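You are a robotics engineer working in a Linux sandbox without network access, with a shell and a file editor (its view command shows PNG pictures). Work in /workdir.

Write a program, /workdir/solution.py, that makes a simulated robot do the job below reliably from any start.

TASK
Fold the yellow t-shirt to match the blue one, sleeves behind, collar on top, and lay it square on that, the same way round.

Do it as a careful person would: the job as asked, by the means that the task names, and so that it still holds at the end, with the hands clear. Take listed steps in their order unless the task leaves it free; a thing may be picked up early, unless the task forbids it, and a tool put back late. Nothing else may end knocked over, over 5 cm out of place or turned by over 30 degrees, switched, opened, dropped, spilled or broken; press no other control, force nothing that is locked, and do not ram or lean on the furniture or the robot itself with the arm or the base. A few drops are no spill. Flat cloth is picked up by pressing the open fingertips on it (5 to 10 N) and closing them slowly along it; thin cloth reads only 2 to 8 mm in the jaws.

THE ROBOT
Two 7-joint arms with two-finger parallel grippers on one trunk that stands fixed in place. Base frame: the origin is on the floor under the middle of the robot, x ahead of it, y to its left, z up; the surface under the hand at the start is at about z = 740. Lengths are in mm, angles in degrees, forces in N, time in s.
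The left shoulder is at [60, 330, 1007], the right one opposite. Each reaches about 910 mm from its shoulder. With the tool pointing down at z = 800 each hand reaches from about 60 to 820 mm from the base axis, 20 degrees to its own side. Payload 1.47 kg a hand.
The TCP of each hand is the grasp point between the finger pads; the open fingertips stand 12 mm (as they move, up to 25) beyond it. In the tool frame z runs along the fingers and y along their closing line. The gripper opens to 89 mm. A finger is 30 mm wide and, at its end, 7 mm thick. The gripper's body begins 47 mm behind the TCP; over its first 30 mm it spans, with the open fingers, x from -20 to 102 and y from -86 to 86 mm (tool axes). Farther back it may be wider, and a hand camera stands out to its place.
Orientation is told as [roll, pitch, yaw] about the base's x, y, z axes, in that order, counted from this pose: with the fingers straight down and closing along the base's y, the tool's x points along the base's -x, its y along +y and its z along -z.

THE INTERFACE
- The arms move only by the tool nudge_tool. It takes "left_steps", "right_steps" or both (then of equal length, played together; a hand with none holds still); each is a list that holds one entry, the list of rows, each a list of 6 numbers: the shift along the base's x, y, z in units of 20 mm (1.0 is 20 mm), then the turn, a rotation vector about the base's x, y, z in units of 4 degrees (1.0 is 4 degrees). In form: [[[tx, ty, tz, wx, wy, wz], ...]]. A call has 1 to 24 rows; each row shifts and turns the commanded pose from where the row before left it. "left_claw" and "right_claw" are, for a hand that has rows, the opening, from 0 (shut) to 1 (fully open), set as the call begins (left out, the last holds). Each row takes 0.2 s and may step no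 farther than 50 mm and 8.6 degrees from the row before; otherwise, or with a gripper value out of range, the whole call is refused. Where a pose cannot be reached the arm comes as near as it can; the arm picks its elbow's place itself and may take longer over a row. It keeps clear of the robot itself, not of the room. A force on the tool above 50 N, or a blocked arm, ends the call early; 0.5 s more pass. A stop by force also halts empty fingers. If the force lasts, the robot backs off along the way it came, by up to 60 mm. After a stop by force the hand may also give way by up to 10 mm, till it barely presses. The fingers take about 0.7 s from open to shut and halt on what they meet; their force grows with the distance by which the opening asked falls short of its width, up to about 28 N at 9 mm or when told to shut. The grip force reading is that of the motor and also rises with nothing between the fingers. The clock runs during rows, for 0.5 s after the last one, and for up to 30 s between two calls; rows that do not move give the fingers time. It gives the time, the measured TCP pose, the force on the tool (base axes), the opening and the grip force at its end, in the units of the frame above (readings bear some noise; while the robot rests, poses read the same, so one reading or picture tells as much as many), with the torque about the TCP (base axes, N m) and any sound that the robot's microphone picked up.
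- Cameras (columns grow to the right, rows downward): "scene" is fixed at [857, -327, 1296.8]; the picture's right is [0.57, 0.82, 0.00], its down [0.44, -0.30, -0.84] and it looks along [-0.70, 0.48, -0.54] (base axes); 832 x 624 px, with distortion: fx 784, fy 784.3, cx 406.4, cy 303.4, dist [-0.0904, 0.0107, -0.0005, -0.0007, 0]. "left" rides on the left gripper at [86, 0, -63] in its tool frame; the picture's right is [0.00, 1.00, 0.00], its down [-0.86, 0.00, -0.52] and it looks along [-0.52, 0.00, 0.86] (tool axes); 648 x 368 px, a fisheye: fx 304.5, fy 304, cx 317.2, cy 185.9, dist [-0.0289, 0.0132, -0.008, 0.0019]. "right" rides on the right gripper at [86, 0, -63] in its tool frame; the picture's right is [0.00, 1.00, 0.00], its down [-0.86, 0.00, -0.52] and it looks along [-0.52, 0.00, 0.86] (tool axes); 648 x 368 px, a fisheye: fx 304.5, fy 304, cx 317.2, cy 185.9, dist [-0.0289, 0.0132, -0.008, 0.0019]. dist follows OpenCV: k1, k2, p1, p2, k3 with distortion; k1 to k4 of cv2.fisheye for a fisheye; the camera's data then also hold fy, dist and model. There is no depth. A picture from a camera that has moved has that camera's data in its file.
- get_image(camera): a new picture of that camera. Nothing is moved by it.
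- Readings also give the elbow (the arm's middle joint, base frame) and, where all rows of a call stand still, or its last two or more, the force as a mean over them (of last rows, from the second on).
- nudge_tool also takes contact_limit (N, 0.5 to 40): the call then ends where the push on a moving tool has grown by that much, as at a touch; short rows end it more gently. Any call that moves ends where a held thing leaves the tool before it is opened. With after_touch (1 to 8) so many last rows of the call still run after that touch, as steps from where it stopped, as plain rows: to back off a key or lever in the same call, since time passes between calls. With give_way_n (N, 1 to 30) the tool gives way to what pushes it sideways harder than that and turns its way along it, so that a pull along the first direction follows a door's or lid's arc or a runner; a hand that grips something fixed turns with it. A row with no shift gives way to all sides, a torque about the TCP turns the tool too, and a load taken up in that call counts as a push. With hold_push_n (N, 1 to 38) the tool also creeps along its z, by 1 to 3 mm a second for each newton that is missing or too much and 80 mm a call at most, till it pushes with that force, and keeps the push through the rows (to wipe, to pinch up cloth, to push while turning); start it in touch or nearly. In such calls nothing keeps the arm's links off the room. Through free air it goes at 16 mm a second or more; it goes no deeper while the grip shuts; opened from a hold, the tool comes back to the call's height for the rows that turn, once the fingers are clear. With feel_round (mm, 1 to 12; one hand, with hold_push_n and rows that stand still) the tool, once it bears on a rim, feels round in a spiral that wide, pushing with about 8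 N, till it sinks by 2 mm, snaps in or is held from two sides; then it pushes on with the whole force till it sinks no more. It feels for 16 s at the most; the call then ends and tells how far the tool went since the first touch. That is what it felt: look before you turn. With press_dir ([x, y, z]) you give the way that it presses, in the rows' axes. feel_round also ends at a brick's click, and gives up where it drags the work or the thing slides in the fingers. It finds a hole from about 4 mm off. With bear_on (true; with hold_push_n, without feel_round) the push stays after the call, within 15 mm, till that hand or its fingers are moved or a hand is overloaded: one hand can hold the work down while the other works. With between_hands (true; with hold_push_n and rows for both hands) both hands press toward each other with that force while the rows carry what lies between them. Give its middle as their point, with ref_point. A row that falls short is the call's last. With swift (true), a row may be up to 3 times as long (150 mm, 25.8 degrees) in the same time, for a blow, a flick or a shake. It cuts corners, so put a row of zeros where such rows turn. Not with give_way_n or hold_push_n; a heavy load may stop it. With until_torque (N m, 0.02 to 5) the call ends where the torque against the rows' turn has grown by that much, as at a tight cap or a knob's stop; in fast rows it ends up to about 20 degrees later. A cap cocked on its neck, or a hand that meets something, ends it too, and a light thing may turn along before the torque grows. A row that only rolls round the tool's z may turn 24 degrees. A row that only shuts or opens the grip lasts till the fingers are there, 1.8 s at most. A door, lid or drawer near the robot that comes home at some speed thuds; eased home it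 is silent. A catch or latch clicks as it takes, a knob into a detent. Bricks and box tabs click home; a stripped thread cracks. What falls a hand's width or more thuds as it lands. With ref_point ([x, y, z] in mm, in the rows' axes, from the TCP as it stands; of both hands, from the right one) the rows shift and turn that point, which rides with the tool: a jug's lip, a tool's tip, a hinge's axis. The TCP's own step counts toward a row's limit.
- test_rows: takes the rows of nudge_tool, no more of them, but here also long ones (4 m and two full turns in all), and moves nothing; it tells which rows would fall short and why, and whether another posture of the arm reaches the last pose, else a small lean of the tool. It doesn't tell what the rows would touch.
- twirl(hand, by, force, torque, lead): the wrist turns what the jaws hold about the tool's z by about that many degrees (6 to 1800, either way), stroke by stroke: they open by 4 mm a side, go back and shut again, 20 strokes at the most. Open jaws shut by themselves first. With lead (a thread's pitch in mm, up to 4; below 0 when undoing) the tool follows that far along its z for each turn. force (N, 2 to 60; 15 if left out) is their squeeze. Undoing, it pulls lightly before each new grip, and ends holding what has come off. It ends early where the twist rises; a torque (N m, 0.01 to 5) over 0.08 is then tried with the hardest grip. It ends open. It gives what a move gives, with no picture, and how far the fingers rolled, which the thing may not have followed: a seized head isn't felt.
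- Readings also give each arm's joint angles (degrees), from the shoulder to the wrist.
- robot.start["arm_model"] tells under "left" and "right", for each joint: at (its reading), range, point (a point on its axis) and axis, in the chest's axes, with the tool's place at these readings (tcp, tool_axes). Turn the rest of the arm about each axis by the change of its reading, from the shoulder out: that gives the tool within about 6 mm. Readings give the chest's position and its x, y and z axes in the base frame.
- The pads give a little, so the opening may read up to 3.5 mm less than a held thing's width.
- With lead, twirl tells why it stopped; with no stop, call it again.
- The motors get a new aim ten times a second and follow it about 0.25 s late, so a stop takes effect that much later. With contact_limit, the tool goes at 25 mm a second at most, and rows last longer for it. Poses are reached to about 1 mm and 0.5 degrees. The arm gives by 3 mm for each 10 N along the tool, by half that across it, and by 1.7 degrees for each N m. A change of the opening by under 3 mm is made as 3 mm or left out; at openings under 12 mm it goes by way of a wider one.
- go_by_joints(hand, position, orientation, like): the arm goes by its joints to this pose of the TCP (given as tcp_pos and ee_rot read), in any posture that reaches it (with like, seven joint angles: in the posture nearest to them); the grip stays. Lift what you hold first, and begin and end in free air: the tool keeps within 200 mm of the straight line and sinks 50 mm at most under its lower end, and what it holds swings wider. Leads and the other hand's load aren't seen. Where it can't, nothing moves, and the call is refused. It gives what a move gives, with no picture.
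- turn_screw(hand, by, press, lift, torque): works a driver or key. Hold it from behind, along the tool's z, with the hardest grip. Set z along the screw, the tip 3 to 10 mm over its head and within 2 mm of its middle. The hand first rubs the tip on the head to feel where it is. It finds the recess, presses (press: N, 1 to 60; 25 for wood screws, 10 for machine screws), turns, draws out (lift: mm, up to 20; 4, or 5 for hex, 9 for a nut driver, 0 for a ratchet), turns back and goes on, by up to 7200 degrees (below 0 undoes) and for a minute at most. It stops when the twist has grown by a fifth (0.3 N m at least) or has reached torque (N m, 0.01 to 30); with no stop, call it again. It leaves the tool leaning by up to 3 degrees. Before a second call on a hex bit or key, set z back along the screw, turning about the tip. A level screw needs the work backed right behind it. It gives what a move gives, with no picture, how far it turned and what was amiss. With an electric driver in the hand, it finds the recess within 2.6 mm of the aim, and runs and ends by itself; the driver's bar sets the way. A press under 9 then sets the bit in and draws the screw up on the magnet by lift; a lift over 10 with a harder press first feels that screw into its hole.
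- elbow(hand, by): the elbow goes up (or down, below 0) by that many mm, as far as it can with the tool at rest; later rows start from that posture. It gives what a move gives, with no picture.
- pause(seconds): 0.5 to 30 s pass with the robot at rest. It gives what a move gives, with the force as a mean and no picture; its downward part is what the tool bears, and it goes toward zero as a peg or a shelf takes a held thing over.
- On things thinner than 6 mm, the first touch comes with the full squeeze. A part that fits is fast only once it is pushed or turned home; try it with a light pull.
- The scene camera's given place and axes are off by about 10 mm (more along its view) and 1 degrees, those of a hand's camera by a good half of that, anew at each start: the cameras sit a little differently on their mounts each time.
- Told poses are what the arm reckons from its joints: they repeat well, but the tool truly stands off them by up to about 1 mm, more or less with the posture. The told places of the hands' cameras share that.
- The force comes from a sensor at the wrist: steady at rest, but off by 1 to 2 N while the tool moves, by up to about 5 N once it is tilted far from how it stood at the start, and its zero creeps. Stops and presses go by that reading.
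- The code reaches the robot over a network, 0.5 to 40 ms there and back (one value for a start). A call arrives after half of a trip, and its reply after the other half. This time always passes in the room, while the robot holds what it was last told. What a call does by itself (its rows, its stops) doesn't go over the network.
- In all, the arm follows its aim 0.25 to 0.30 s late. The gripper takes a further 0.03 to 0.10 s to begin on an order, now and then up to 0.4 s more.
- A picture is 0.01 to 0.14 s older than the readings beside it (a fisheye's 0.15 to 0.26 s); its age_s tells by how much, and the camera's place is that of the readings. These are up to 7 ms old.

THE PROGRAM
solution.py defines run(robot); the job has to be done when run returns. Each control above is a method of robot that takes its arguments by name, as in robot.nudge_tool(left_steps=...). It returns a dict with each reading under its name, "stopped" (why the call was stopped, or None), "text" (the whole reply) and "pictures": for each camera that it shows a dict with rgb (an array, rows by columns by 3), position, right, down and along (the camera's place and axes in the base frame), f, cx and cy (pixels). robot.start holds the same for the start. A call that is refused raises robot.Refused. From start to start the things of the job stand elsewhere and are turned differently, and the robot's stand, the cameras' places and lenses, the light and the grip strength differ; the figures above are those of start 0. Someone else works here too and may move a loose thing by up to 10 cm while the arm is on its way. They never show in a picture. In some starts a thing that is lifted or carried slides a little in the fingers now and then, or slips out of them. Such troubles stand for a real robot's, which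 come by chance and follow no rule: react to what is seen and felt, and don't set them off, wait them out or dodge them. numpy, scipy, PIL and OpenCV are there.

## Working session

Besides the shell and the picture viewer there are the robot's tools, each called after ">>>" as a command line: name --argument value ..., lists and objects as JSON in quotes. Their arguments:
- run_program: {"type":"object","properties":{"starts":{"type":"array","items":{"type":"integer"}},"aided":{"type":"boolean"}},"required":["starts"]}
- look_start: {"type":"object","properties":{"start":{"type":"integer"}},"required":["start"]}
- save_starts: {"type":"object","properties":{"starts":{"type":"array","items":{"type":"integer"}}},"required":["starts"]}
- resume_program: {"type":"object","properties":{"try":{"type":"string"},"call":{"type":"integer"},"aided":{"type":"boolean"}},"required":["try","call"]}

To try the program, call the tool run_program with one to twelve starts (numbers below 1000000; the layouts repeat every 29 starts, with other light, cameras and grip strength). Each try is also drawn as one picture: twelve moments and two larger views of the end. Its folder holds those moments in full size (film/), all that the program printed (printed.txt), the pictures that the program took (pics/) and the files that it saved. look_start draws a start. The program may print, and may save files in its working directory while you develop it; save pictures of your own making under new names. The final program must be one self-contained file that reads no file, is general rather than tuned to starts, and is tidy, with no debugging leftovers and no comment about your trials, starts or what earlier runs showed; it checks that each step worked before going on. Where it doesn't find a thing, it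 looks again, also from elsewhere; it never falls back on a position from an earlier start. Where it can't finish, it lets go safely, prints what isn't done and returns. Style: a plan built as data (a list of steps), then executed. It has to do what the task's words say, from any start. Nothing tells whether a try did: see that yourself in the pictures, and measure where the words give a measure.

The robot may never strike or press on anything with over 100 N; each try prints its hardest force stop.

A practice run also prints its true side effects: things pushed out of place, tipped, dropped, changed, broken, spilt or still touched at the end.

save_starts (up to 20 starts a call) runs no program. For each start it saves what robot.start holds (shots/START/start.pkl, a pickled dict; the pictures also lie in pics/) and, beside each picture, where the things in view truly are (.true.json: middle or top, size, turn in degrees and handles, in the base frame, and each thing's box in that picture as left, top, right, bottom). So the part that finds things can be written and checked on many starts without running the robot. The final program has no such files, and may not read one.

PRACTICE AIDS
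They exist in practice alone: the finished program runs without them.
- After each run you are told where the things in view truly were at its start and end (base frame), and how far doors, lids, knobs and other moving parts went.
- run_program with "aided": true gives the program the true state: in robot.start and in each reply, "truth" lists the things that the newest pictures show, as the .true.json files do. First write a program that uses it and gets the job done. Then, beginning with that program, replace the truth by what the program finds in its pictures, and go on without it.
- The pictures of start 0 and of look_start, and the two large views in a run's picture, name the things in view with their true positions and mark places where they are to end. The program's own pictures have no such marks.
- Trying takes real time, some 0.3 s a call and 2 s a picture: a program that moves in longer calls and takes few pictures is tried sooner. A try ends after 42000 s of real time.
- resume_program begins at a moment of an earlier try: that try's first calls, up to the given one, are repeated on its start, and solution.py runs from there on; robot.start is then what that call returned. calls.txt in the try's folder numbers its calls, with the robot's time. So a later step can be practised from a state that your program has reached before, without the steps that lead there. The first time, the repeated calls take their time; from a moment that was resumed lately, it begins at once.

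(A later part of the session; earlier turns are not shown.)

```bash
cd /workdir && cat parts/3_job.py
```

```text
# ----------------------------------------------------------------- the job

# Views for a first look round: x, y, z, heading and pitch of the left and the right hand.
ROUND = [((560, 330, 1080, 0, 25), (560, -230, 1080, 11, 25)),
         ((540, 300, 1170, -90, 50), (540, -200, 1170, 90, 50)),
         ((430, 260, 1000, -45, 55), (430, -200, 1000, 45, 55)),
         ((620, 250, 1000, -125, 35), (620, -200, 1000, 125, 35)),
         ((520, 200, 1120, 60, 30), (520, -200, 1120, -50, 30))]
HALF_WIDTH = 90.0        # of the folded shirt
SLEEVE_REACH = 212.0     # from the middle line to a grip on a straightened sleeve
FIRST_FOLD = 181.0       # from the collar end to the fold of the hem
INWARD = {"left": -90, "right": 90}


def pitched(point, z, heading, pitch, slack=LOOSE):
    return aim(point, z, heading, unit(heading) * pitch, slack)


def abreast(frame, span, z, headings, pitch=0, trail=0, slack=LOOSE):
    """Aims for both hands, side by side on a frame's cross axis, headings counted from its axis."""
    return {hand: aim(frame.at(0, SIDE[hand] * span / 2), z, frame.angle + headings[hand],
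                      unit(frame.angle + headings[hand]) * pitch + unit(frame.angle) * trail, slack)
            for hand in HANDS}


def splayed(angle):
    return {hand: -angle * SIDE[hand] for hand in HANDS}


def between(left, right):
    """The frame midway between two points, with the first on its left, and their distance."""
    return Frame((left[:2] + right[:2]) / 2, wrap(bearing(left - right) - 90)), norm(left - right)


def strain(aims):
    """By how much the arms would have to stretch or fold beyond what they can."""
    spans = np.array([arm_shape(hand, wish)[0] for hand, wish in aims.items()])
    return np.sum(np.maximum(spans - LONGEST + 30, 0) ** 2 + np.maximum(SHORTEST - spans, 0) ** 2 / 3)


class Job:
    """What is known of the table, and the steps of the job."""

    def __init__(self, robot):
        self.robot = robot
        self.arms = Arms(robot)
        self.errors = {hand: np.zeros(6) for hand in HANDS}
        self.laid = None
        self.flings = self.lays = self.misses = 0

    # Looking

    def photograph(self, aims):
        self.arms.move([aims], claw=1, settle=2)
        return [corrected({**self.robot.get_image(camera=hand)["pictures"][hand], "hand": hand},
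                          self.errors[hand]) for hand in aims]

    def look_round(self):
        """Learn how the cameras sit, and find the table, the pile and the shirt."""
        self.arms.rest()
        pictures = [picture for views in ROUND for picture in self.photograph(
            {hand: pitched(view, *view[2:]) for hand, view in zip(HANDS, views)})]
        self.arms.rest()
        self.errors = mount_errors(pictures)
        pictures = [corrected(picture, self.errors[picture["hand"]]) for picture in pictures]
        views = [overhead(picture, TABLE) for picture in pictures]
        core = filled(rectangle(Frame(np.array([550, 50]), 0), (300, 600)))
        self.tints = {hand: np.median(np.vstack([np.c_[view.red[view.seen & core], view.green[view.seen & core]]
                                                 for view in views[first::2]]), axis=0)
                      for first, hand in enumerate(HANDS)}
        self.near, far, right, self.left = table_bounds(views, [self.tints[p["hand"]] for p in pictures])
        self.arms.wall = far
        self.table = filled(np.array([(self.near - 25, right), (far, right), (far, self.left),
                                      (self.near - 25, self.left)]))
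        self.cloth = self.cloth_in(pictures, TABLE + 15, 0.5)
        blue = largest_outline(self.mask_of(pictures, PILE_TOP, 0.5, is_blue))
        if blue is None or self.cloth is None:
            raise Mishap("the shirts are not both to be seen")
        self.pile = Frame(blue.mean(0), 0)
        self.find_pile()

    def mask_of(self, pictures, height, share, *tests):
        views = [overhead(picture, height) for picture in pictures]
        masks = [np.any([test(view, self.tints[picture["hand"]]) for test in tests], axis=0)
                 for view, picture in zip(views, pictures)]
        return agreed(masks, views, share) & self.table

    def cloth_in(self, pictures, height, share):
        outline = largest_outline(self.mask_of(pictures, height, share, is_yellow, is_print))
        return None if outline is None else Cloth(outline, self.mask_of(pictures, height, 0.3, is_print))

    def survey(self, centre):
        """Find the yellow shirt from above; look again where it is not wholly in view."""
        for attempt in range(3):
            frame = Frame(np.clip(centre, [440, -300], [600, 420]), 0)
            self.arms.rest()
            pictures = self.photograph(abreast(frame, 360, 1100 + 40 * attempt, INWARD, 34))
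            self.arms.rest()
            cloth = self.cloth_in(pictures, TABLE + 5, 0.9)
            if cloth is None:
                centre = (550, (250, -200)[attempt % 2])
                continue
            self.cloth, centre = cloth, cloth.middle
            if abs(np.clip(centre[1], -300, 420) - frame.origin[1]) < 90:
                return cloth
        raise Mishap("the yellow shirt is not to be seen")

    def look_down(self, place):
        hand = "left" if place[1] > 0 else "right"
        outward = azimuth(hand, place)
        pictures = self.photograph({hand: pitched(place - 85 * unit(outward), 1020, outward, 31)})
        self.arms.rest()
        return pictures

    def find_pile(self):
        """The middle of the blue shirt, with an axis toward its collar, and its size."""
        for _ in range(3):
            pictures = self.look_down(self.pile.origin)
            outline = largest_outline(self.mask_of(pictures, PILE_TOP - 6, 0, is_blue, is_print))
            if outline is None:
                continue
            before, middle = self.pile.origin, outline.mean(0)
            apple = self.mask_of(pictures, PILE_TOP - 6, 0, is_print) & filled(outline)
            toward = bearing(middle - to_place(ndimage.center_of_mass(apple))) if apple.any() else 0
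            self.pile, self.pile_size = box_of(outline, toward)
            if norm(self.pile.origin - before) < 45:
                return
        raise Mishap("the blue shirt is not to be seen")

    # Spreading

    def work_place(self):
        """The frame (collar end, toward the hem) of a free place that both hands reach best."""
        def cost(frame):
            shirt = frame.at(*np.vstack([SHIRT, SHIRT * [1, 0]]).T)
            gap = norm(np.maximum(np.abs(self.pile.local(shirt)) - self.pile_size / 2, 0)).min()
            faults = np.maximum([35 - gap, self.near + 22 - shirt[:, 0].min(),
                                 shirt[:, 1].max() + 20 - self.left], 0)
            sleeves = {hand: aim(frame.at(125, -135 * SIDE[hand]), TABLE, 0) for hand in HANDS}
            return (300 * faults @ faults + 4 * frame.angle ** 2 + 0.02 * frame.origin[1] ** 2 + strain(sleeves)
                    + strain(abreast(frame.moved(LENGTH - 15), 145, TABLE, splayed(45), 30))
                    + strain(abreast(frame.moved(-35), 145, TABLE, splayed(135), 30)))

        return min((Frame(np.array([x, y]), angle) for x, y, angle in
                    product(range(280, 400, 15), range(-200, 520, 20), range(-30, 31, 10))), key=cost)

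    def height_at(self, place):
        on_pile = np.all(np.abs(self.pile.local(place)) < self.pile_size / 2)
        return PILE_TOP if on_pile else TABLE

    def take(self, points, headings, opening, pitch=0):
        """Pinch the cloth at a point for each hand."""
        aims = {hand: pitched(points[hand], self.height_at(points[hand]), headings[hand], pitch, PINCHING)
                for hand in points}
        self.misses += 1
        self.arms.pinch(self.arms.hover(aims, opening), 12)
        self.misses = 0

    def hang(self, station, headings, z):
        """Lift what both hands hold, turn it to a frame, and draw it taut; give the hands' span."""
        poses = self.arms.poses()
        frame, span = between(*(poses[hand][:3] for hand in HANDS))
        count = int(abs(station.angle - frame.angle) // 30) + 1
        path = [{hand: raised(pose, 110) for hand, pose in poses.items()}]
        for part in np.arange(1, count + 1) / count:
            now = Frame(*(old + (new - old) * part for old, new in zip(frame, station)))
            turned = {hand: (poses[hand][3] - frame.angle) * (1 - part) + headings[hand] * part for hand in HANDS}
            path.append(abreast(now, span, 850 + (z - 850) * part, turned))
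        self.arms.move(path)
        self.arms.move([abreast(station, span + 260, z, headings)], step=10, contact_limit=3)
        return between(*(self.arms.poses()[hand][:3] for hand in HANDS))[1] - 6

    def inside(self, corner):
        """Where to pinch a corner: farther in after empty pinches."""
        return corner.place - (17 + 9 * min(self.misses, 3)) * unit(corner.outward)

    def fling(self, corners):
        """Take two corners, shake the shirt out and lay it down, face down if that can be told."""
        left, right = sorted(map(self.inside, corners), key=lambda point: -point @ unit(80))
        frame = between(left, right)[0]
        way = 1 if (frame.local(self.cloth.middle)[0] > 50) != self.cloth.face_up else -1
        angle = np.clip(frame.angle, -55, 55)
        self.take({"left": left, "right": right}, {hand: angle + INWARD[hand] for hand in HANDS}, 0.45)
        line = Frame(np.array([max(self.near + 60, 330) + 200, self.work.at(200)[1] + 50]), 0)
        span = self.hang(line.moved(way * -120), INWARD, 1220)
        swing = [(160, 1160), (70, 950), (-150, 800)]
        self.arms.move([abreast(line.moved(way * x), span, z, INWARD, 30) for x, z in swing],
                       step=145, swift=True)
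        self.arms.move([abreast(line.moved(way * -200), span, TABLE + 20, INWARD, 15)])
        self.arms.release(0.4)

    def take_hem(self, corners, turn, ends_ahead):
        """Pinch the hem's corners across their diagonals; give the headings to lay them with."""
        points = dict(zip(HANDS, map(self.inside, corners)))
        frame = between(*points.values())[0]
        ahead = frame.local(self.cloth.middle)[0] > 0
        first, last = {}, {}
        for hand, heading in splayed(135 if ahead else 45).items():
            twist = (90 if ahead else -90) * SIDE[hand] * (ahead != ends_ahead)
            swing = turn - frame.angle + twist
            first[hand] = easiest(hand, points[hand], frame.angle + heading + swing / 2) - swing / 2
            last[hand] = first[hand] - frame.angle + twist
        self.take(points, first, 0.4)
        return last

    def turn_hem(self, corners):
        """Lay the hem down lengthwise, where each hand can take the other's corner."""
        headings = self.take_hem(corners, 90, True)
        clear = rectangle(self.pile, self.pile_size)[:, 1].max() + 75
        end = Frame(np.array([max(self.near + 45, 330) + 150, max(clear, -40)]), 90)
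        span = self.hang(end.moved(230, turn=-50), headings, 1170)
        self.arms.move([abreast(end.moved(along, turn=turn), span, z, headings)
                        for along, turn, z in [(190, -25, 1050), (110, 0, 880), (0, 0, TABLE + 16)]], step=40)
        self.arms.release(0.4)
        self.laid = [end.at(0, side * span / 2) for side in (-1, 1)]

    def lay_by_hem(self, corners):
        """Hang the shirt by its hem and lay it out, the collar first."""
        headings = self.take_hem(corners, self.work.angle, False)
        span = self.hang(self.work.moved(-10), headings, TABLE + LENGTH + 22)
        self.arms.move([abreast(self.work.moved(along), span, TABLE + height, headings)
                        for along, height in [(LENGTH - 35, 35), (LENGTH - 10, 10)]], step=40)
        self.arms.release(0.4)

    def spread(self):
        """One move toward a shirt that lies flat and face down, its collar toward the robot."""
        cloth, laid, self.laid = self.cloth, self.laid, None
        self.work = self.work_place()
        miss, corners = cloth.hem()
        if laid is not None and miss > 6:
            corners = [min(cloth.corners(), key=lambda corner: norm(corner.place - place) + corner.angle / 4)
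                       for place in laid]
            miss = max(norm(corner.place - place) for corner, place in zip(corners, laid)) / 10
        elif corners and cloth.face_up:
            corners = corners[::-1]
        if miss > 6 or self.lays >= 2:
            turn = self.flings % 3
            self.flings, self.lays = self.flings + 1, 0
            corners = [cloth.farthest(angle) for angle in [(), (135, -135), (45, 135)][turn]]
            self.fling(corners if corners and norm(corners[0].place - corners[1].place) > 150 else cloth.ends())
        elif abs(between(corners[0].place, corners[1].place)[0].angle) > 115:
            self.turn_hem(corners[::-1])
        else:
            self.lay_by_hem(corners)
            self.lays += 1

    def is_spread(self):
        cloth = self.cloth
        frame, misses = cloth.as_spread()
        sleeves = [cloth.widths(frame, range(70, 180, 10), side).max() for side in (1, -1)]
        self.note("spread", frame=frame, collar=np.abs(misses[IS_COLLAR]).max(), side=np.abs(misses[IS_SIDE]).max(), sleeves=sleeves, end=cloth.extent(frame.at(200), frame.angle) + 200)
        self.shirt = frame
        return (not cloth.face_up and np.abs(misses[IS_COLLAR | IS_SIDE]).max() < 16 and min(sleeves) > 164
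                and abs(cloth.extent(frame.at(200), frame.angle) + 200 - LENGTH) < 20
                and norm(frame.origin - self.work.origin) < 80 and abs(wrap(frame.angle - self.work.angle)) < 20)

    # Folding

    def fold_side(self, side, trail=0):
        """Take a sleeve and the hem corner behind it, and fold them over the back."""
        frame = self.shirt
        alongs = np.array([120, LENGTH - 35])
        starts = self.cloth.widths(frame, alongs, side) - 13 - 6 * self.misses
        reaches = np.array([(starts[0] + SLEEVE_REACH) / 2, starts[1]])
        ends = 2 * (np.array([HALF_WIDTH - 4, HALF_WIDTH]) - 2) - reaches

        def aims(hands, part, rise, roll=0):
            return {hand: aim(frame.at(along, side * (start + (end - start) * part)),
                              TABLE + 20 + rise * (start - end) / 2, frame.angle,
                              unit(frame.angle + 90 * side) * roll, (20, 25, 12))
                    for hand, along, start, end in zip(hands, alongs, starts, ends)}

        hands = min(permutations(HANDS), key=lambda hands: strain(aims(hands, 0, 0)) + strain(aims(hands, 1, 0))
                    + 900 * (SIDE[hands[1]] != side))
        self.take({hand: wish[:2] for hand, wish in aims(hands, 0, 0).items()},
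                  dict.fromkeys(HANDS, frame.angle), 0.35)
        self.arms.move([aims(hands, part, rise, trail * part)
                        for part, rise in [(0.18, 0.36), (0.5, 0.6), (0.83, 0.36), (1, 0)]], step=24)
        self.arms.release(0.3)

    def is_folded(self, *sides):
        """Whether just these sides are folded in, straight and to the right width."""
        shape, weights = SHIRT.copy(), np.where(IS_COLLAR | IS_SIDE, 1.0, 0.08)
        for side in sides:
            shape[:, 1] = side * np.minimum(side * shape[:, 1], HALF_WIDTH)
        self.shirt, misses = self.cloth.fitted(self.shirt, shape, weights)
        self.note("folded", frame=self.shirt, left=self.cloth.widths(self.shirt, range(30, 420, 35), 1), right=self.cloth.widths(self.shirt, range(30, 420, 35), -1), collar=np.abs(misses[IS_COLLAR]).max())
        return True

    def fold_hem(self):
        """Take the hem's corners and fold them up past the collar."""
        frame = self.shirt
        start = 200 + min(self.cloth.extent(frame.at(200, across), frame.angle) for across in (-60, 60))
        start -= 13 + 6 * self.misses
        left, right = (self.cloth.widths(frame, [start - 15], side)[0] - 14 for side in (1, -1))
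        frame, span = frame.moved(0, (left - right) / 2), left + right
        travel = 2 * (start - FIRST_FOLD + 8)
        grips = abreast(frame.moved(start), span, TABLE, splayed(45))
        self.take({hand: wish[:2] for hand, wish in grips.items()},
                  {hand: wish[3] for hand, wish in grips.items()}, 0.38, 25)
        self.arms.move([abreast(frame.moved(start - travel * part), span, TABLE + 22 + travel * rise,
                                splayed(45 + 90 * part), 30)
                        for part, rise in [(0.06, 0.1), (0.28, 0.29), (0.52, 0.34), (0.77, 0.26), (0.93, 0.12), (1, 0)]],
                       step=35)
        self.arms.release(0.3)

    def is_packet(self):
        middle, size = box_of(self.cloth.outline, self.shirt.angle)
        self.note("packet", frame=middle, size=size, local=self.shirt.local(middle.origin), fold=[100 + self.cloth.extent(self.shirt.at(100, a), self.shirt.angle) for a in (-60, 0, 60)], hem=[100 - self.cloth.extent(self.shirt.at(100, a), self.shirt.angle + 180) for a in (-60, 0, 60)])
        return True

    def stack(self):
        """Lift the packet by its fold and turn it over onto the pile."""
        self.find_pile()
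        frame = self.shirt
        fold = 100 + self.cloth.extent(frame.at(100), frame.angle)
        grip = frame.moved(fold - 22)
        grips = abreast(grip, 124, TABLE, INWARD)
        self.take({hand: wish[:2] for hand, wish in grips.items()},
                  {hand: wish[3] for hand, wish in grips.items()}, 0.38, 35)
        self.arms.move([abreast(grip.moved(along), 124, TABLE + height, INWARD, 35)
                        for along, height in [(-15, 78), (-60, 168), (-90, 243), (-70, 300)]], step=35)
        self.arms.move([abreast(self.pile.moved(135), 124, PILE_TOP + height, INWARD, 35) for height in (260, 218)], settle=1)
        self.arms.move([abreast(self.pile.moved(along), 124, PILE_TOP + height, INWARD, 35, trail)
                        for along, height, trail in [(80, 193, 0), (10, 143, 0), (-55, 78, 10), (-100, 28, 25)]], step=25)
        self.arms.holding = ()
        self.arms.stay(HANDS, claw=0.3)
        self.arms.move([abreast(self.pile.moved(along), 124, PILE_TOP + height, INWARD, 35, trail)
                        for along, height, trail in [(-135, 31, 25), (-140, 120, 10)]], step=22)
        self.arms.rest()

    def is_stacked(self):
        cloth = self.cloth_in(self.look_down(self.pile.origin), PILE_TOP + 12, 0)
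        middle, size = box_of(cloth.outline, self.pile.angle)
        self.note("stacked", local=self.pile.local(middle.origin), turn=middle.angle - self.pile.angle, size=size, up=cloth.face_up, pile=self.pile_size)
        return True

    def note(self, *args, **facts):
        pass
```

```bash
cd /workdir && ls runs/020_start0 runs/020_start0/film runs/020_start0/pics && cat runs/020_start0/log.txt | cut -c1-220 | tail -75; cat tools/seen.py; cat /tmp/t1.py
```

```text
runs/020_start0:
a0.state
a1.state
a2.state
b.state
c.state
calls.txt
d.state
film
film.png
log.txt
pics
printed.txt
seen01.pkl
seen02.pkl
seen03.pkl
seen04.pkl
seen05.pkl
seen06.pkl
seen07.pkl
seen08.pkl
seen09.pkl
solution.py

runs/020_start0/film:
00_0s.png
01_19s.png
02_42s.png
03_65s.png
04_83s.png
05_106s.png
06_132s.png
07_161s.png
08_194s.png
09_245s.png
10_291s.png
11_332s.png

runs/020_start0/pics:
000_left.json
000_left.png
000_right.json
000_right.png
000_scene.json
000_scene.png
006_left.json
006_left.png
007_right.json
007_right.png
010_left.json
010_left.png
011_right.json
011_right.png
013_left.json
013_left.png
014_right.json
014_right.png
017_left.json
017_left.png
018_right.json
018_right.png
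022_left.json
022_left.png
023_right.json
023_right.png
029_right.json
029_right.png
037_left.json
037_left.png
038_right.json
038_right.png
061_left.json
061_left.png
062_right.json
062_right.png
083_left.json
083_left.png
084_right.json
084_right.png
105_left.json
105_left.png
106_right.json
106_right.png
123_left.json
123_left.png
124_right.json
124_right.png
141_left.json
141_left.png
142_right.json
142_right.png
158_left.json
158_left.png
159_right.json
159_right.png
163_right.json
163_right.png
181_right.json
181_right.png
186_left.json
186_left.png
#89 [1513 191.6] fold_side/take/pinch | 753 256 742 3 4 -1 F6 w30.8 J1,56,9,13 | 482 281 751 4 28 3 F7 w31.2 J47,60,25,89 
#90 [1580 193.8] fold_side/take/pinch | 754 254 742 3 4 -1 F7 w3.6 J1,57,9,13 | 483 281 751 4 28 3 F7 w4.4 J47,61,24,89 
#91 [1689 197.9] fold_side/move | 756 150 754 2 17 33 F0 w3.6 J31,67,-10,43 | 488 67 754 4 -2 35 F1 w4.4 J-22,55,57,43 
#92 [1713 199.1] fold_side/release | 757 150 755 2 17 33 F2 w26.4 J31,67,-10,43 | 488 67 754 4 -2 35 F1 w26.4 J-22,55,57,43 
#93 [1735 201.0] fold_side/release/move | 746 133 891 2 18 33 F-0 w26.4 J33,56,-10,38 | 489 47 893 4 -2 35 F0 w26.4 J-39,46,79,42 
#94 [1737 203.5] survey/rest | 746 132 891 2 18 33 F-1 w26.4 J33,56,-10,38 | 520 -560 1000 -26 0 0 F0 w26.4 J-27,7,1,0 
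#95 [1740 206.2] survey/rest | 520 560 1001 26 0 0 F-0 w26.4 J-26,7,-1,0 | 520 -560 999 -26 0 0 F1 w26.4 J-27,7,1,0 
#96 [1744 210.3] survey/photograph/move | 583 284 1100 -87 0 -34 F0 w88.8 J-24,12,14,-97 | 582 -77 1100 87 0 33 F1 w88.8 J-8,12,23,-78 
#97 pic survey/photograph 123_left.png
#98 pic survey/photograph 124_right.png
#99 [1749 212.8] survey/rest | 582 284 1100 -87 0 -34 F-0 w88.8 J-24,12,14,-97 | 520 -560 1000 -27 0 0 F1 w88.8 J-22,7,-5,-1 
#100 [1751 215.4] survey/rest | 520 561 1000 27 0 0 F-0 w88.8 J-23,7,-4,0 | 520 -560 1000 -26 0 0 F1 w88.8 J-22,7,-5,-1 
   seen06 area 969 up False hem 18.0 fit 34.4 [805.  27.] 174
   NOTE folded frame=[366.0, 84.0]@3.4 left=[72, 75, 74, 75, 78, 80, 81, 82, 84, 86, 86, 88] right=[108, 174, 180, 181, 171, 149, 147, 146, 145, 142, 138, 132] collar=8
== saved b after call 100
#101 [1755 219.6] fold_side/take/hover/move | 770 -15 866 2 24 0 F-0 w30.8 J24,57,10,41 | 496 -77 860 3 0 0 F0 w30.8 J5,13,27,32 
#102 [1762 220.8] fold_side/take/pinch/move | 772 -14 760 2 23 0 F0 w30.8 J24,66,8,44 | 496 -77 752 3 0 0 F1 w30.8 J8,25,22,38 
#103 [1781 221.9] fold_side/take/pinch | 771 -14 748 2 23 0 F0 w30.8 J24,67,8,44 | 497 -76 746 3 0 0 F3 w30.8 J8,26,22,38 
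#104 [1801 223.0] fold_side/take/pinch | 773 -15 747 2 22 0 F6 w31.2 J24,68,8,43 | 497 -76 745 4 0 0 F6 w31.2 J8,26,22,38 
#105 [1918 228.8] fold_side/take/pinch | 773 -14 747 2 23 0 F7 w4.0 J24,68,8,43 | 497 -74 745 3 0 0 F7 w4.4 J9,26,22,38 
#106 [1991 232.3] fold_side/move | 759 54 752 4 1 -48 F1 w4.0 J-10,77,43,1 | 483 111 756 2 -8 -11 F1 w4.4 J34,54,21,54 
#107 [2009 233.3] fold_side/release | 760 54 753 4 1 -48 F3 w26.8 J-10,77,43,1 | 483 111 756 2 -8 -11 F1 w26.4 J34,54,21,54 
#108 [2032 235.1] fold_side/release/move | 758 80 885 4 1 -48 F0 w26.8 J-15,64,44,6 | 488 118 900 2 -7 -10 F0 w26.4 J37,50,21,52 
#109 [2034 237.8] survey/rest | 758 79 885 4 1 -48 F0 w26.8 J-14,64,44,6 | 521 -559 1000 -26 0 0 F0 w26.4 J-26,7,-1,0 
#110 [2036 240.5] survey/rest | 521 559 1000 27 0 0 F0 w26.8 J-28,7,2,0 | 521 -559 1000 -26 0 0 F1 w26.4 J-26,7,-1,0 
#111 [2040 245.4] survey/photograph/move | 579 278 1100 -88 0 -34 F0 w88.4 J-25,11,16,-98 | 579 -84 1100 87 0 33 F0 w88.8 J-7,11,21,-79 
#112 pic survey/photograph 141_left.png
#113 pic survey/photograph 142_right.png
#114 [2045 248.1] survey/rest | 520 561 1000 27 0 0 F-0 w88.4 J-25,7,-1,0 | 579 -84 1100 87 0 33 F0 w88.8 J-7,11,21,-79 
#115 [2047 251.1] survey/rest | 520 560 1000 26 0 0 F-0 w88.4 J-25,7,-1,0 | 521 -560 1000 -27 0 0 F1 w88.8 J-21,7,-6,0 
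   seen07 area 625 up False hem inf fit 65.0 [394.  12.] 26
   NOTE folded frame=[370.0, 82.0]@4.0 left=[73, 74, 74, 75, 77, 77, 76, 76, 76, 75, 74, 73] right=[66, 65, 65, 66, 68, 67, 71, 74, 80, 82, 83, 81] collar=8
== saved c after call 115
#116 [2052 256.5] fold_hem/take/hover/move | 777 168 866 -41 19 -17 F-0 w33.5 J-4,42,18,-35 | 785 44 868 48 20 22 F1 w34.0 J14,60,21,-24 
#117 [2062 257.8] fold_hem/take/pinch/move | 777 168 757 -41 19 -17 F0 w33.5 J-3,52,18,-37 | 786 43 759 49 20 22 F1 w34.0 J15,69,20,-26 
#118 [2081 258.9] fold_hem/take/pinch | 778 167 750 -41 19 -17 F1 w33.5 J-3,53,18,-37 | 786 44 753 49 20 22 F4 w34.4 J15,70,20,-26 
#119 [2100 260.1] fold_hem/take/pinch | 778 167 749 -41 19 -17 F6 w33.5 J-3,53,18,-37 | 787 44 753 49 20 22 F5 w34.4 J15,70,20,-26 
#120 [2127 261.4] fold_hem/take/pinch | 778 166 749 -41 19 -17 F6 w3.2 J-3,53,18,-38 | 787 45 752 49 20 23 F7 w2.4 J15,70,20,-26 
#121 [2213 266.0] fold_hem/move | 303 140 755 -130 -19 -22 F1 w3.2 J-42,4,63,-142 | 310 7 756 139 -22 19 F1 w2.4 J-23,32,61,-104 
#122 [2227 266.9] fold_hem/release | 302 140 755 -130 -19 -22 F0 w26.0 J-42,4,63,-142 | 310 7 756 139 -22 19 F1 w26.4 J-23,32,61,-104 
#123 [2250 268.6] fold_hem/release/move | 313 153 896 -130 -19 -23 F-0 w26.0 J-38,-28,48,-144 | 323 -5 897 138 -22 19 F0 w26.4 J-58,20,97,-104 
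#124 [2254 272.2] survey/rest | 520 560 1000 27 0 0 F-0 w26.0 J-26,7,-1,0 | 323 -5 897 138 -22 19 F0 w26.4 J-57,20,97,-104 
#125 [2257 275.7] survey/rest | 520 560 1000 27 0 0 F-0 w26.0 J-26,7,-1,0 | 520 -559 1000 -27 0 0 F0 w26.4 J-27,7,0,0 
#126 [2261 279.9] survey/photograph/move | 469 269 1100 -87 0 -34 F-0 w88.8 J-15,-11,2,-102 | 469 -91 1099 88 0 34 F0 w88.8 J-2,-12,13,-84 
#127 pic survey/photograph 158_left.png
#128 pic survey/photograph 159_right.png
#129 [2266 282.6] survey/rest | 520 561 999 27 0 0 F-0 w88.8 J-24,7,-3,0 | 469 -91 1099 88 0 34 F0 w88.8 J-2,-12,13,-84 
#130 [2268 285.0] survey/rest | 520 560 1000 27 0 0 F0 w88.8 J-24,7,-3,0 | 520 -560 1000 -27 0 0 F0 w88.8 J-22,7,-5,0 
   seen08 area 368 up False hem inf fit 92.8 [276. 272.] -60
   NOTE packet frame=[407.0, 87.0]@3.5 size=[243, 173] local=[38, 2] fold=[115, 156, 154] hem=[-84, -55, -79]
== saved d after call 130
#131 [2271 288.1] stack/find_pile/look_down/photograph/move | 520 560 1000 27 0 0 F-0 w88.8 J-24,7,-3,0 | 467 -252 1020 10 30 6 F1 w88.8 J-5,-38,15,-11 
#132 pic stack/find_pile/look_down/photograph 163_right.png
#133 [2273 290.0] stack/find_pile/look_down/rest | 520 560 1000 27 0 0 F-0 w88.8 J-24,7,-3,0 | 520 -560 1000 -27 0 0 F0 w88.8 J-26,7,-1,0 
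#134 [2274 290.7] stack/find_pile/look_down/rest | 520 560 1000 27 0 0 F-0 w88.8 J-24,7,-3,0 | 521 -560 1000 -27 0 0 F0 w88.8 J-26,7,-1,0 
#135 [2279 295.7] stack/take/hover/move | 499 148 868 -86 3 -35 F0 w34.0 J-5,3,14,-112 | 507 34 869 94 -3 35 F0 w33.5 J2,19,29,-95 
#136 [2291 297.0] stack/take/pinch/move | 500 148 760 -86 2 -35 F1 w34.0 J-8,19,20,-126 | 507 35 761 94 -3 35 F0 w33.5 J3,33,30,-104 
#137 [2310 298.2] stack/take/pinch | 500 148 757 -86 2 -35 F3 w34.0 J-8,20,20,-126 | 507 35 752 94 -3 35 F1 w33.5 J3,34,30,-105 
#138 [2333 299.3] stack/take/pinch | 500 148 755 -86 2 -35 F6 w34.0 J-8,20,20,-127 | 507 35 749 94 -3 35 F8 w34.0 J3,35,31,-106 
#139 [2371 301.2] stack/take/pinch | 502 148 755 -86 3 -35 F8 w6.0 J-8,20,20,-127 | 507 34 749 94 -3 35 F6 w2.0 J3,35,31,-106 
#140 [2417 304.0] stack/move | 427 148 1037 -86 2 -35 F-1 w5.2 J-10,-24,14,-96 | 438 24 1037 94 -2 35 F0 w2.0 J-3,-8,31,-84 
#141 [2482 307.7] stack/move | 699 -242 998 -116 17 -51 F-0 w4.4 J23,57,30,-96 | 643 -352 998 63 16 31 F0 w2.0 J-21,13,7,-93 
#142 [2564 311.9] stack/move | 489 -136 809 -117 6 -42 F0 w4.4 J-2,39,50,-117 | 433 -247 808 65 12 24 F0 w2.0 J-11,-8,16,-109 
#143 [2579 312.8] stack | 489 -136 809 -117 6 -42 F0 w26.4 J-2,39,50,-117 | 433 -247 808 65 12 24 F0 w27.2 J-11,-8,16,-108 
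#144 [2595 314.9] stack/move | 452 -117 900 -117 -6 -37 F-0 w26.4 J-6,22,50,-101 | 397 -229 900 62 11 26 F0 w27.2 J-15,-31,17,-90 
#145 [2597 317.6] stack/rest | 453 -117 900 -117 -6 -37 F-0 w26.4 J-6,22,50,-101 | 520 -561 1000 -27 0 0 F0 w27.2 J-28,7,1,0 
#146 [2600 321.0] stack/rest | 521 559 1000 26 0 0 F-0 w26.4 J-26,7,-1,0 | 520 -561 1000 -27 0 0 F1 w27.2 J-28,7,1,0 
#147 [2603 323.8] is_stacked/look_down/photograph/move | 521 559 1000 26 0 0 F0 w26.4 J-26,7,-1,0 | 466 -252 1020 10 30 6 F0 w88.8 J-6,-39,15,-12 
#148 pic is_stacked/look_down/photograph 181_right.png
#149 [2605 325.5] is_stacked/look_down/rest | 521 559 1000 27 0 0 F0 w26.4 J-26,7,-1,0 | 520 -562 1000 -27 0 0 F1 w88.8 J-27,7,0,0 
#150 [2607 327.0] is_stacked/look_down/rest | 520 560 1000 26 0 0 F-0 w26.4 J-26,7,-1,0 | 520 -560 1000 -27 0 0 F0 w88.8 J-27,7,0,0 
   seen09 area 432 up True hem inf fit 86.7 [ 544. -436.] 80
   NOTE stacked local=[-8, 5] turn=-5 size=[229, 214] up=1 pile=[219, 178]
#151 [2612 332.1] photograph/move | 591 -21 900 -99 -14 -68 F0 w88.8 J-13,43,34,-120 | 520 -560 1000 -27 0 0 F1 w88.8 J-27,7,0,0 
#152 pic photograph 186_left.png
import sys,glob,pickle; sys.path[:0]=['/workdir','/workdir/tools']
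from main import *; from montage import montage
# seen.py OUT cols scale dir[:first[:last]]...
def px(p): return tuple(np.round(to_cell(p)[::-1]).astype(int).tolist())
def draw(f,half=300,marks=True):
    d=pickle.load(open(f,'rb')); im=np.pad(d['im'],((250,250),(250,250),(0,0))); o=d['outline']; lab=''
    c=np.array([550,100.])
    if o is not None:
        c=(o.min(0)+o.max(0))/2; C=Cloth(o,np.unpackbits(d['print'])[:GRID[...,0].size].reshape(GRID.shape[:2])>0)
        hm,h=C.hem(); lab=f' A{C.area/100:.0f} up{int(C.face_up)} hem{hm:.1f} fit{np.abs(C.as_spread()[1]).mean():.1f} @{c[0]:.0f},{c[1]:.0f}'
        if marks:
            for q in o[::4]: cv2.circle(im,px(q+375),0,(255,255,255))
            for k in C.corners():
                if k.angle<140: cv2.circle(im,px(k.place+375),3,(0,255,0),1)
            if h: [cv2.circle(im,px(k.place+375),6,(255,0,0),1) for k in h]
    j,i=px(c+375); n=int(half/CELL)
    return im[i-n:i+n,j-n:j+n][::-1,::-1,::-1].copy(),f.split('/')[-2].replace('start','s')+' '+f[-6:-4]+lab
if __name__=='__main__':
    ims=[];L=[];cols=int(sys.argv[2])
    for a in sys.argv[4:]:
        a=a.split(':'); fs=sorted(glob.glob(a[0]+'/seen*.pkl'))[int(a[1]) if len(a)>1 else 0:int(a[2]) if len(a)>2 else None]
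        for f in fs: im,l=draw(f,280); ims.append(im); L.append(l)
    montage(ims,sys.argv[1],cols,float(sys.argv[3]),L)
import sys; sys.path[:0]=['/workdir','/workdir/tools']
from fake import *; from dev import *
for n in map(int,sys.argv[1:]):
    enter(n); r=Fake(n); j=Dev(r); t=time.time()
    j.look_round(); j.work=j.work_place(); print(n,'table',round(j.near),'pile',np.round(j.pile.origin),round(j.pile.angle),'work',j.work,round(time.time()-t))
    j.survey(j.cloth.middle); j.spread(); j.is_spread()
    r.cloth=Frame(np.array([790.,j.work.at(200)[1]]),180).at(*SHIRT.T); j.survey(j.work.at(200)); assert not j.is_spread(); j.spread()
    r.cloth=Frame(np.mean(j.laid,0)+[0,415],-90).at(*SHIRT.T); j.survey(j.work.at(200)); j.spread(); assert j.lays==1
    S=SHIRT.copy(); r.cloth=j.work.at(*S.T); j.survey(j.work.at(200)); assert j.is_spread()
    j.fold_side(1,35); S[:,1]=np.minimum(S[:,1],90); r.cloth=j.work.at(*S.T); j.survey(j.work.at(200)); j.is_folded(1)
    j.fold_side(-1,35); S[:,1]=np.maximum(S[:,1],-90); r.cloth=j.work.at(*S.T); j.survey(j.work.at(200)); j.is_folded(1,-1)
    j.fold_hem(); r.cloth=rectangle(j.work.moved(65),(232,180)); j.survey(j.work.at(200)); j.is_packet()
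    j.stack(); r.cloth=rectangle(r.pile,(224,184)); j.is_stacked()
    print(round(time.time()-t),*[l[:30]+l[l.index('BAD'):] for l in open('log.txt') if 'BAD' in l])
```

```bash
cd /workdir && python3 tools/seen.py view/s020.png 4 0.8 runs/020_start0:4 runs/020_start1:4 runs/020_start6:4 runs/020_start11:4 && ls view | tail -5
```

```text
s11.jpg
s22.jpg
s26.jpg
s9.jpg
z.jpg
```

View /workdir/view/s020.png

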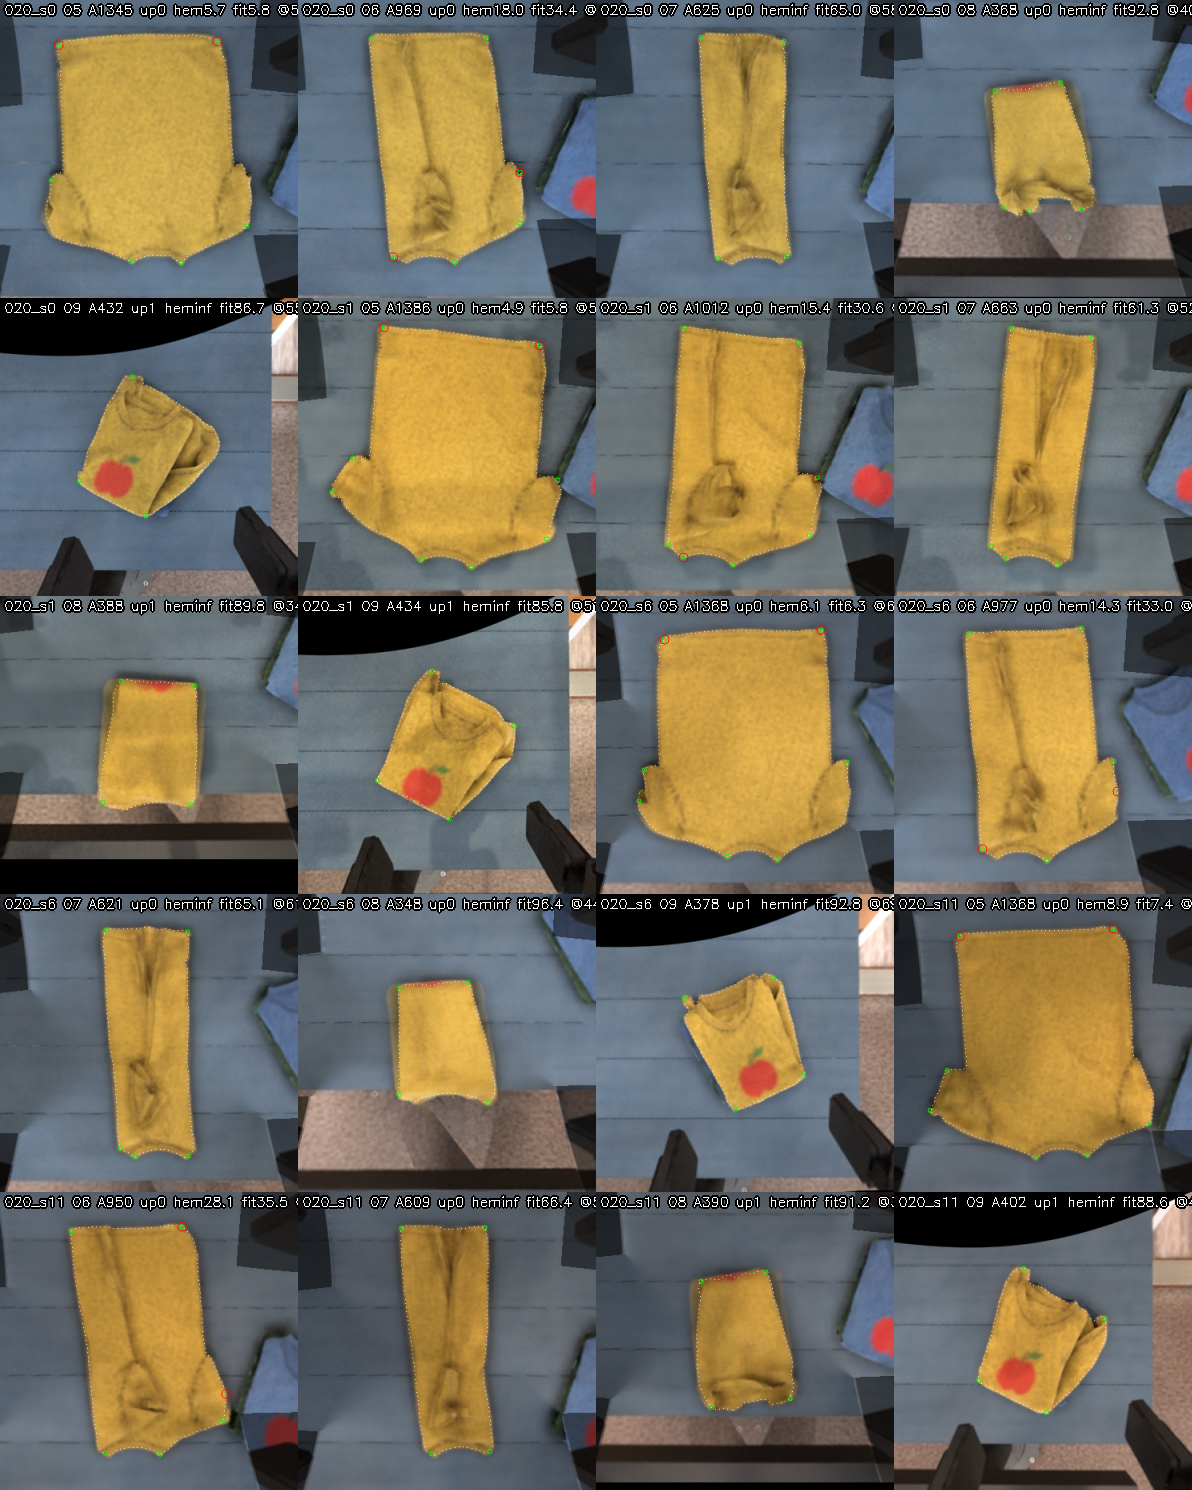

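View /workdir/runs/020_start0/film.png

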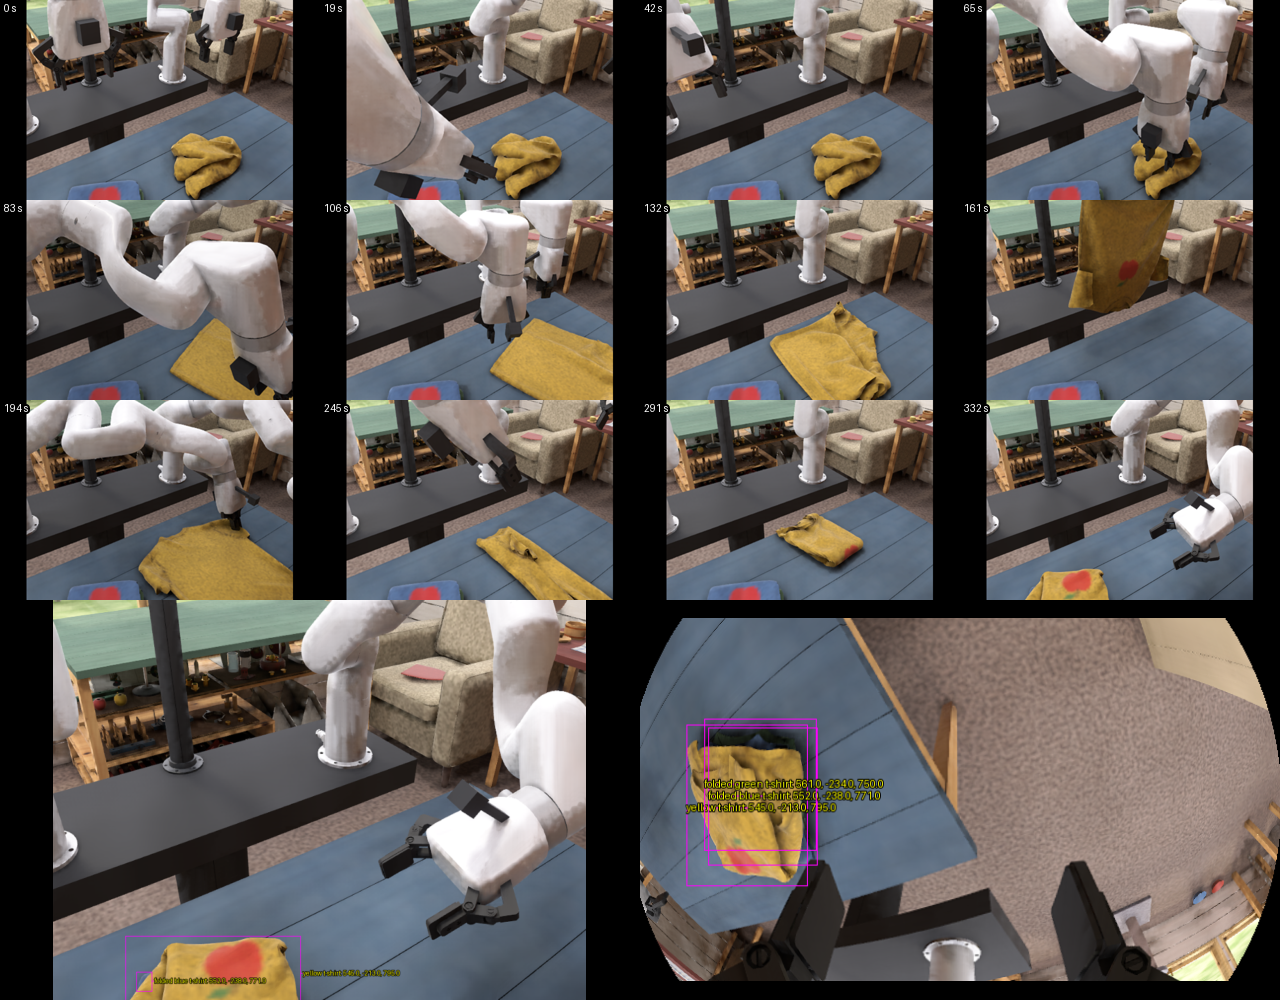

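```bash
cd /workdir && cat tools/fake.py && ls shots | head -40 && cat shots/4/pics/000_scene.true.json | head -80
```

```text
"""kinematic stand-in for the robot: checks row limits and python errors; renders a flat synthetic scene"""
import pickle, json, numpy as np, os, sys, copy, cv2
from scipy.spatial.transform import Rotation as Rot
sys.path.insert(0,'/workdir'); import main as M
class Fake:
    class Refused(Exception): pass
    def __init__(s,n):
        s.start=pickle.load(open(f'/workdir/shots/{n}/start.pkl','rb')); s.st={k:v for k,v in s.start.items() if k not in('pictures','arm_model')}
        T=[t for f in('right','scene','left') for t in json.load(open(f'/workdir/shots/{n}/pics/000_{f}.true.json'))['things']]
        b=[t for t in T if 'blue' in t['name']][0]; y=[t for t in T if 'yellow' in t['name']][0]
        s.pile=M.Frame(np.array(b['centre'][:2],float),b['yaw']+90); s.yc=y['centre'][1]
        s.cloth=M.Frame(np.array(y['centre'][:2],float),0).at(*np.array([(130,-70),(20,100),(-60,110),(-110,-20),(-30,-90)],float).T); s.apple=None
        rng=np.random.default_rng(0); s.noise=cv2.GaussianBlur(rng.normal(0,1,M.GRID.shape[:2]).astype('f4'),(0,0),2)[...,None]
        s.x0=350 if n in(2,3,4,6,7,15,16) else 285; s.hook=None; s.worst=[]
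    def ground(s):
        g=np.zeros(M.GRID.shape[:2]+(3,),'f4'); g[:]=(150,130,120); X,Y=M.GRID[...,0],M.GRID[...,1]
        g[(X>s.x0)&(X<s.x0+650)&(abs(Y-s.yc+150)<490)]=(90,112,135)
        g[M.filled(M.rectangle(s.pile,(219,177)))]=(60,90,160); g[M.filled(M.rectangle(s.pile.moved(-40),(50,50)))]=(190,40,40)
        g[M.filled(s.cloth)]=(200,160,50)
        if s.apple is not None: g[M.filled(M.rectangle(s.apple,(50,50)))]=(190,40,40)
        return np.clip(g*(1+s.noise*.35),0,255).astype('u1')
    def get_image(s,camera):
        p=dict(s.start['pictures'][camera]); R=Rot.from_euler('xyz',s.st[camera+'_ee_rot'],degrees=True).as_matrix()@np.diag([-1.,1,-1])
        p['position']=np.array(s.st[camera+'_tcp_pos'])+R@[86,0,-63]; p['right']=R@[0,1,0]; p['down']=R@[-.856,0,-.517]; p['along']=R@[-.517,0,.856]; p['dist']=np.zeros(4)
        u,v=np.meshgrid((np.arange(648)-p['cx'])/p['f'],(np.arange(368)-p['cy'])/p['fy']); t=np.hypot(u,v)+1e-9
        d=(np.sin(t)*u/t)[...,None]*p['right']+(np.sin(t)*v/t)[...,None]*p['down']+np.cos(t)[...,None]*p['along']
        k=(745-p['position'][2])/np.minimum(d[...,2],-1e-3); c=M.to_cell(p['position'][:2]+k[...,None]*d[...,:2]).astype('f4')
        p['rgb']=cv2.remap(s.ground(),c[...,1],c[...,0],cv2.INTER_LINEAR); return {'pictures':{camera:p}}
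    def nudge_tool(s,**kw):
        s.st=dict(s.st); L=set(); s.st['stopped']=None
        for h in('left','right'):
            if h+'_steps' in kw:
                rows=np.array(kw[h+'_steps'][0],float); L.add(len(rows)); k=3 if kw.get('swift') else 1
                assert 1<=len(rows)<=24 and np.linalg.norm(rows[:,:3],axis=1).max()*20<=50*k and np.linalg.norm(rows[:,3:],axis=1).max()*4<=8.6*k
                if 'contact_limit' in kw: rows=rows[:2]; s.st['stopped']='touch'
                p=np.array(s.st[h+'_tcp_pos']); R=Rot.from_euler('xyz',s.st[h+'_ee_rot'],degrees=True)
                for r in rows: p=p+r[:3]*20; R=Rot.from_rotvec(r[3:]*4,degrees=True)*R
                if 'hold_push_n' in kw and h+'_claw' not in kw: p[2]-=10
                s.st[h+'_ft_force']=[0,0,7*('hold_push_n' in kw)]
                s.st[h+'_tcp_pos']=p.tolist(); s.st[h+'_ee_rot']=R.as_euler('xyz',degrees=True).tolist()
                if h+'_claw' in kw: s.st[h+'_grip_width']=max(3,89*kw[h+'_claw'])
        assert len(L)==1; s.st['clock']+=0.2*L.pop()+0.6
        A=M.Arms.__new__(M.Arms); A.reading=s.st; P=A.poses(); sh={h:M.arm_shape(h,P[h]) for h in P}
        gap=(M.norm(sh['left'][1][:,None]-sh['right'][1])-M.RADII[:,None]-M.RADII).min()
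        s.st.pop('clear',0)
        if gap<8 or any(not 235<v[0]<640 for v in sh.values()): s.st['clear']=f"BAD gap {gap:.0f} spans {[round(v[0]) for v in sh.values()]}"
        if s.hook: s.hook(s)
        return s.st
    def go_by_joints(s,hand,position,orientation,like=None):
        s.st=dict(s.st); s.st['stopped']=None; s.st.pop('clear',0); s.st[hand+'_tcp_pos']=list(position); s.st[hand+'_ee_rot']=list(orientation); s.st[hand+'_joint angles']=list(like); s.st['clock']+=3; return s.st
    def pause(s,seconds): s.st['clock']+=seconds; return s.st
def enter(n):
    d=f'/tmp/fake/x_start{n}'; os.makedirs(d+'/pics',exist_ok=True); os.chdir(d); open('pics/a','w'); open('log.txt','w')
if __name__=='__main__':
    import solution
    for n in sys.argv[1:]:
        enter(n); solution.run(Fake(int(n))); t=open('log.txt').read(); print(n,t.count('\n'),'lines; BAD',t.count('BAD'))
0
1
10
11
12
13
14
15
16
17
18
19
2
20
21
22
23
24
25
26
27
28
29
3
30
31
4
5
6
7
8
9
{"time_s": 0.0, "things": [{"name": "yellow t-shirt", "centre": [552.0, 238.0, 766.0], "corners": [[446.0, 287.0, 745.0], [480.0, 168.0, 771.0], [638.0, 134.0, 747.0], [600.0, 342.0, 748.0]], "top_z": 814.0, "own_corners": [[569.0, 228.0, 741.0], [542.0, 290.0, 741.0], [525.0, 329.0, 745.0], [608.0, 156.0, 741.0]], "lies_open": 0.24, "neck": [566.0, 351.0, 741.0], "box": [412, 421, 640, 635]}, {"name": "folded blue t-shirt", "centre": [570.0, 16.0, 771.0], "size": [189.0, 229.0, 21.0], "yaw": -118.0, "tilt": 0, "foot_top_z": [761.0, 782.0], "box": [217, 540, 490, 634]}, {"name": "folded green t-shirt", "centre": [579.0, 19.0, 750.0], "size": [189.0, 229.0, 21.0], "yaw": -121.0, "tilt": 0, "foot_top_z": [738.0, 762.0], "box": [448, 572, 461, 592]}]}
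```

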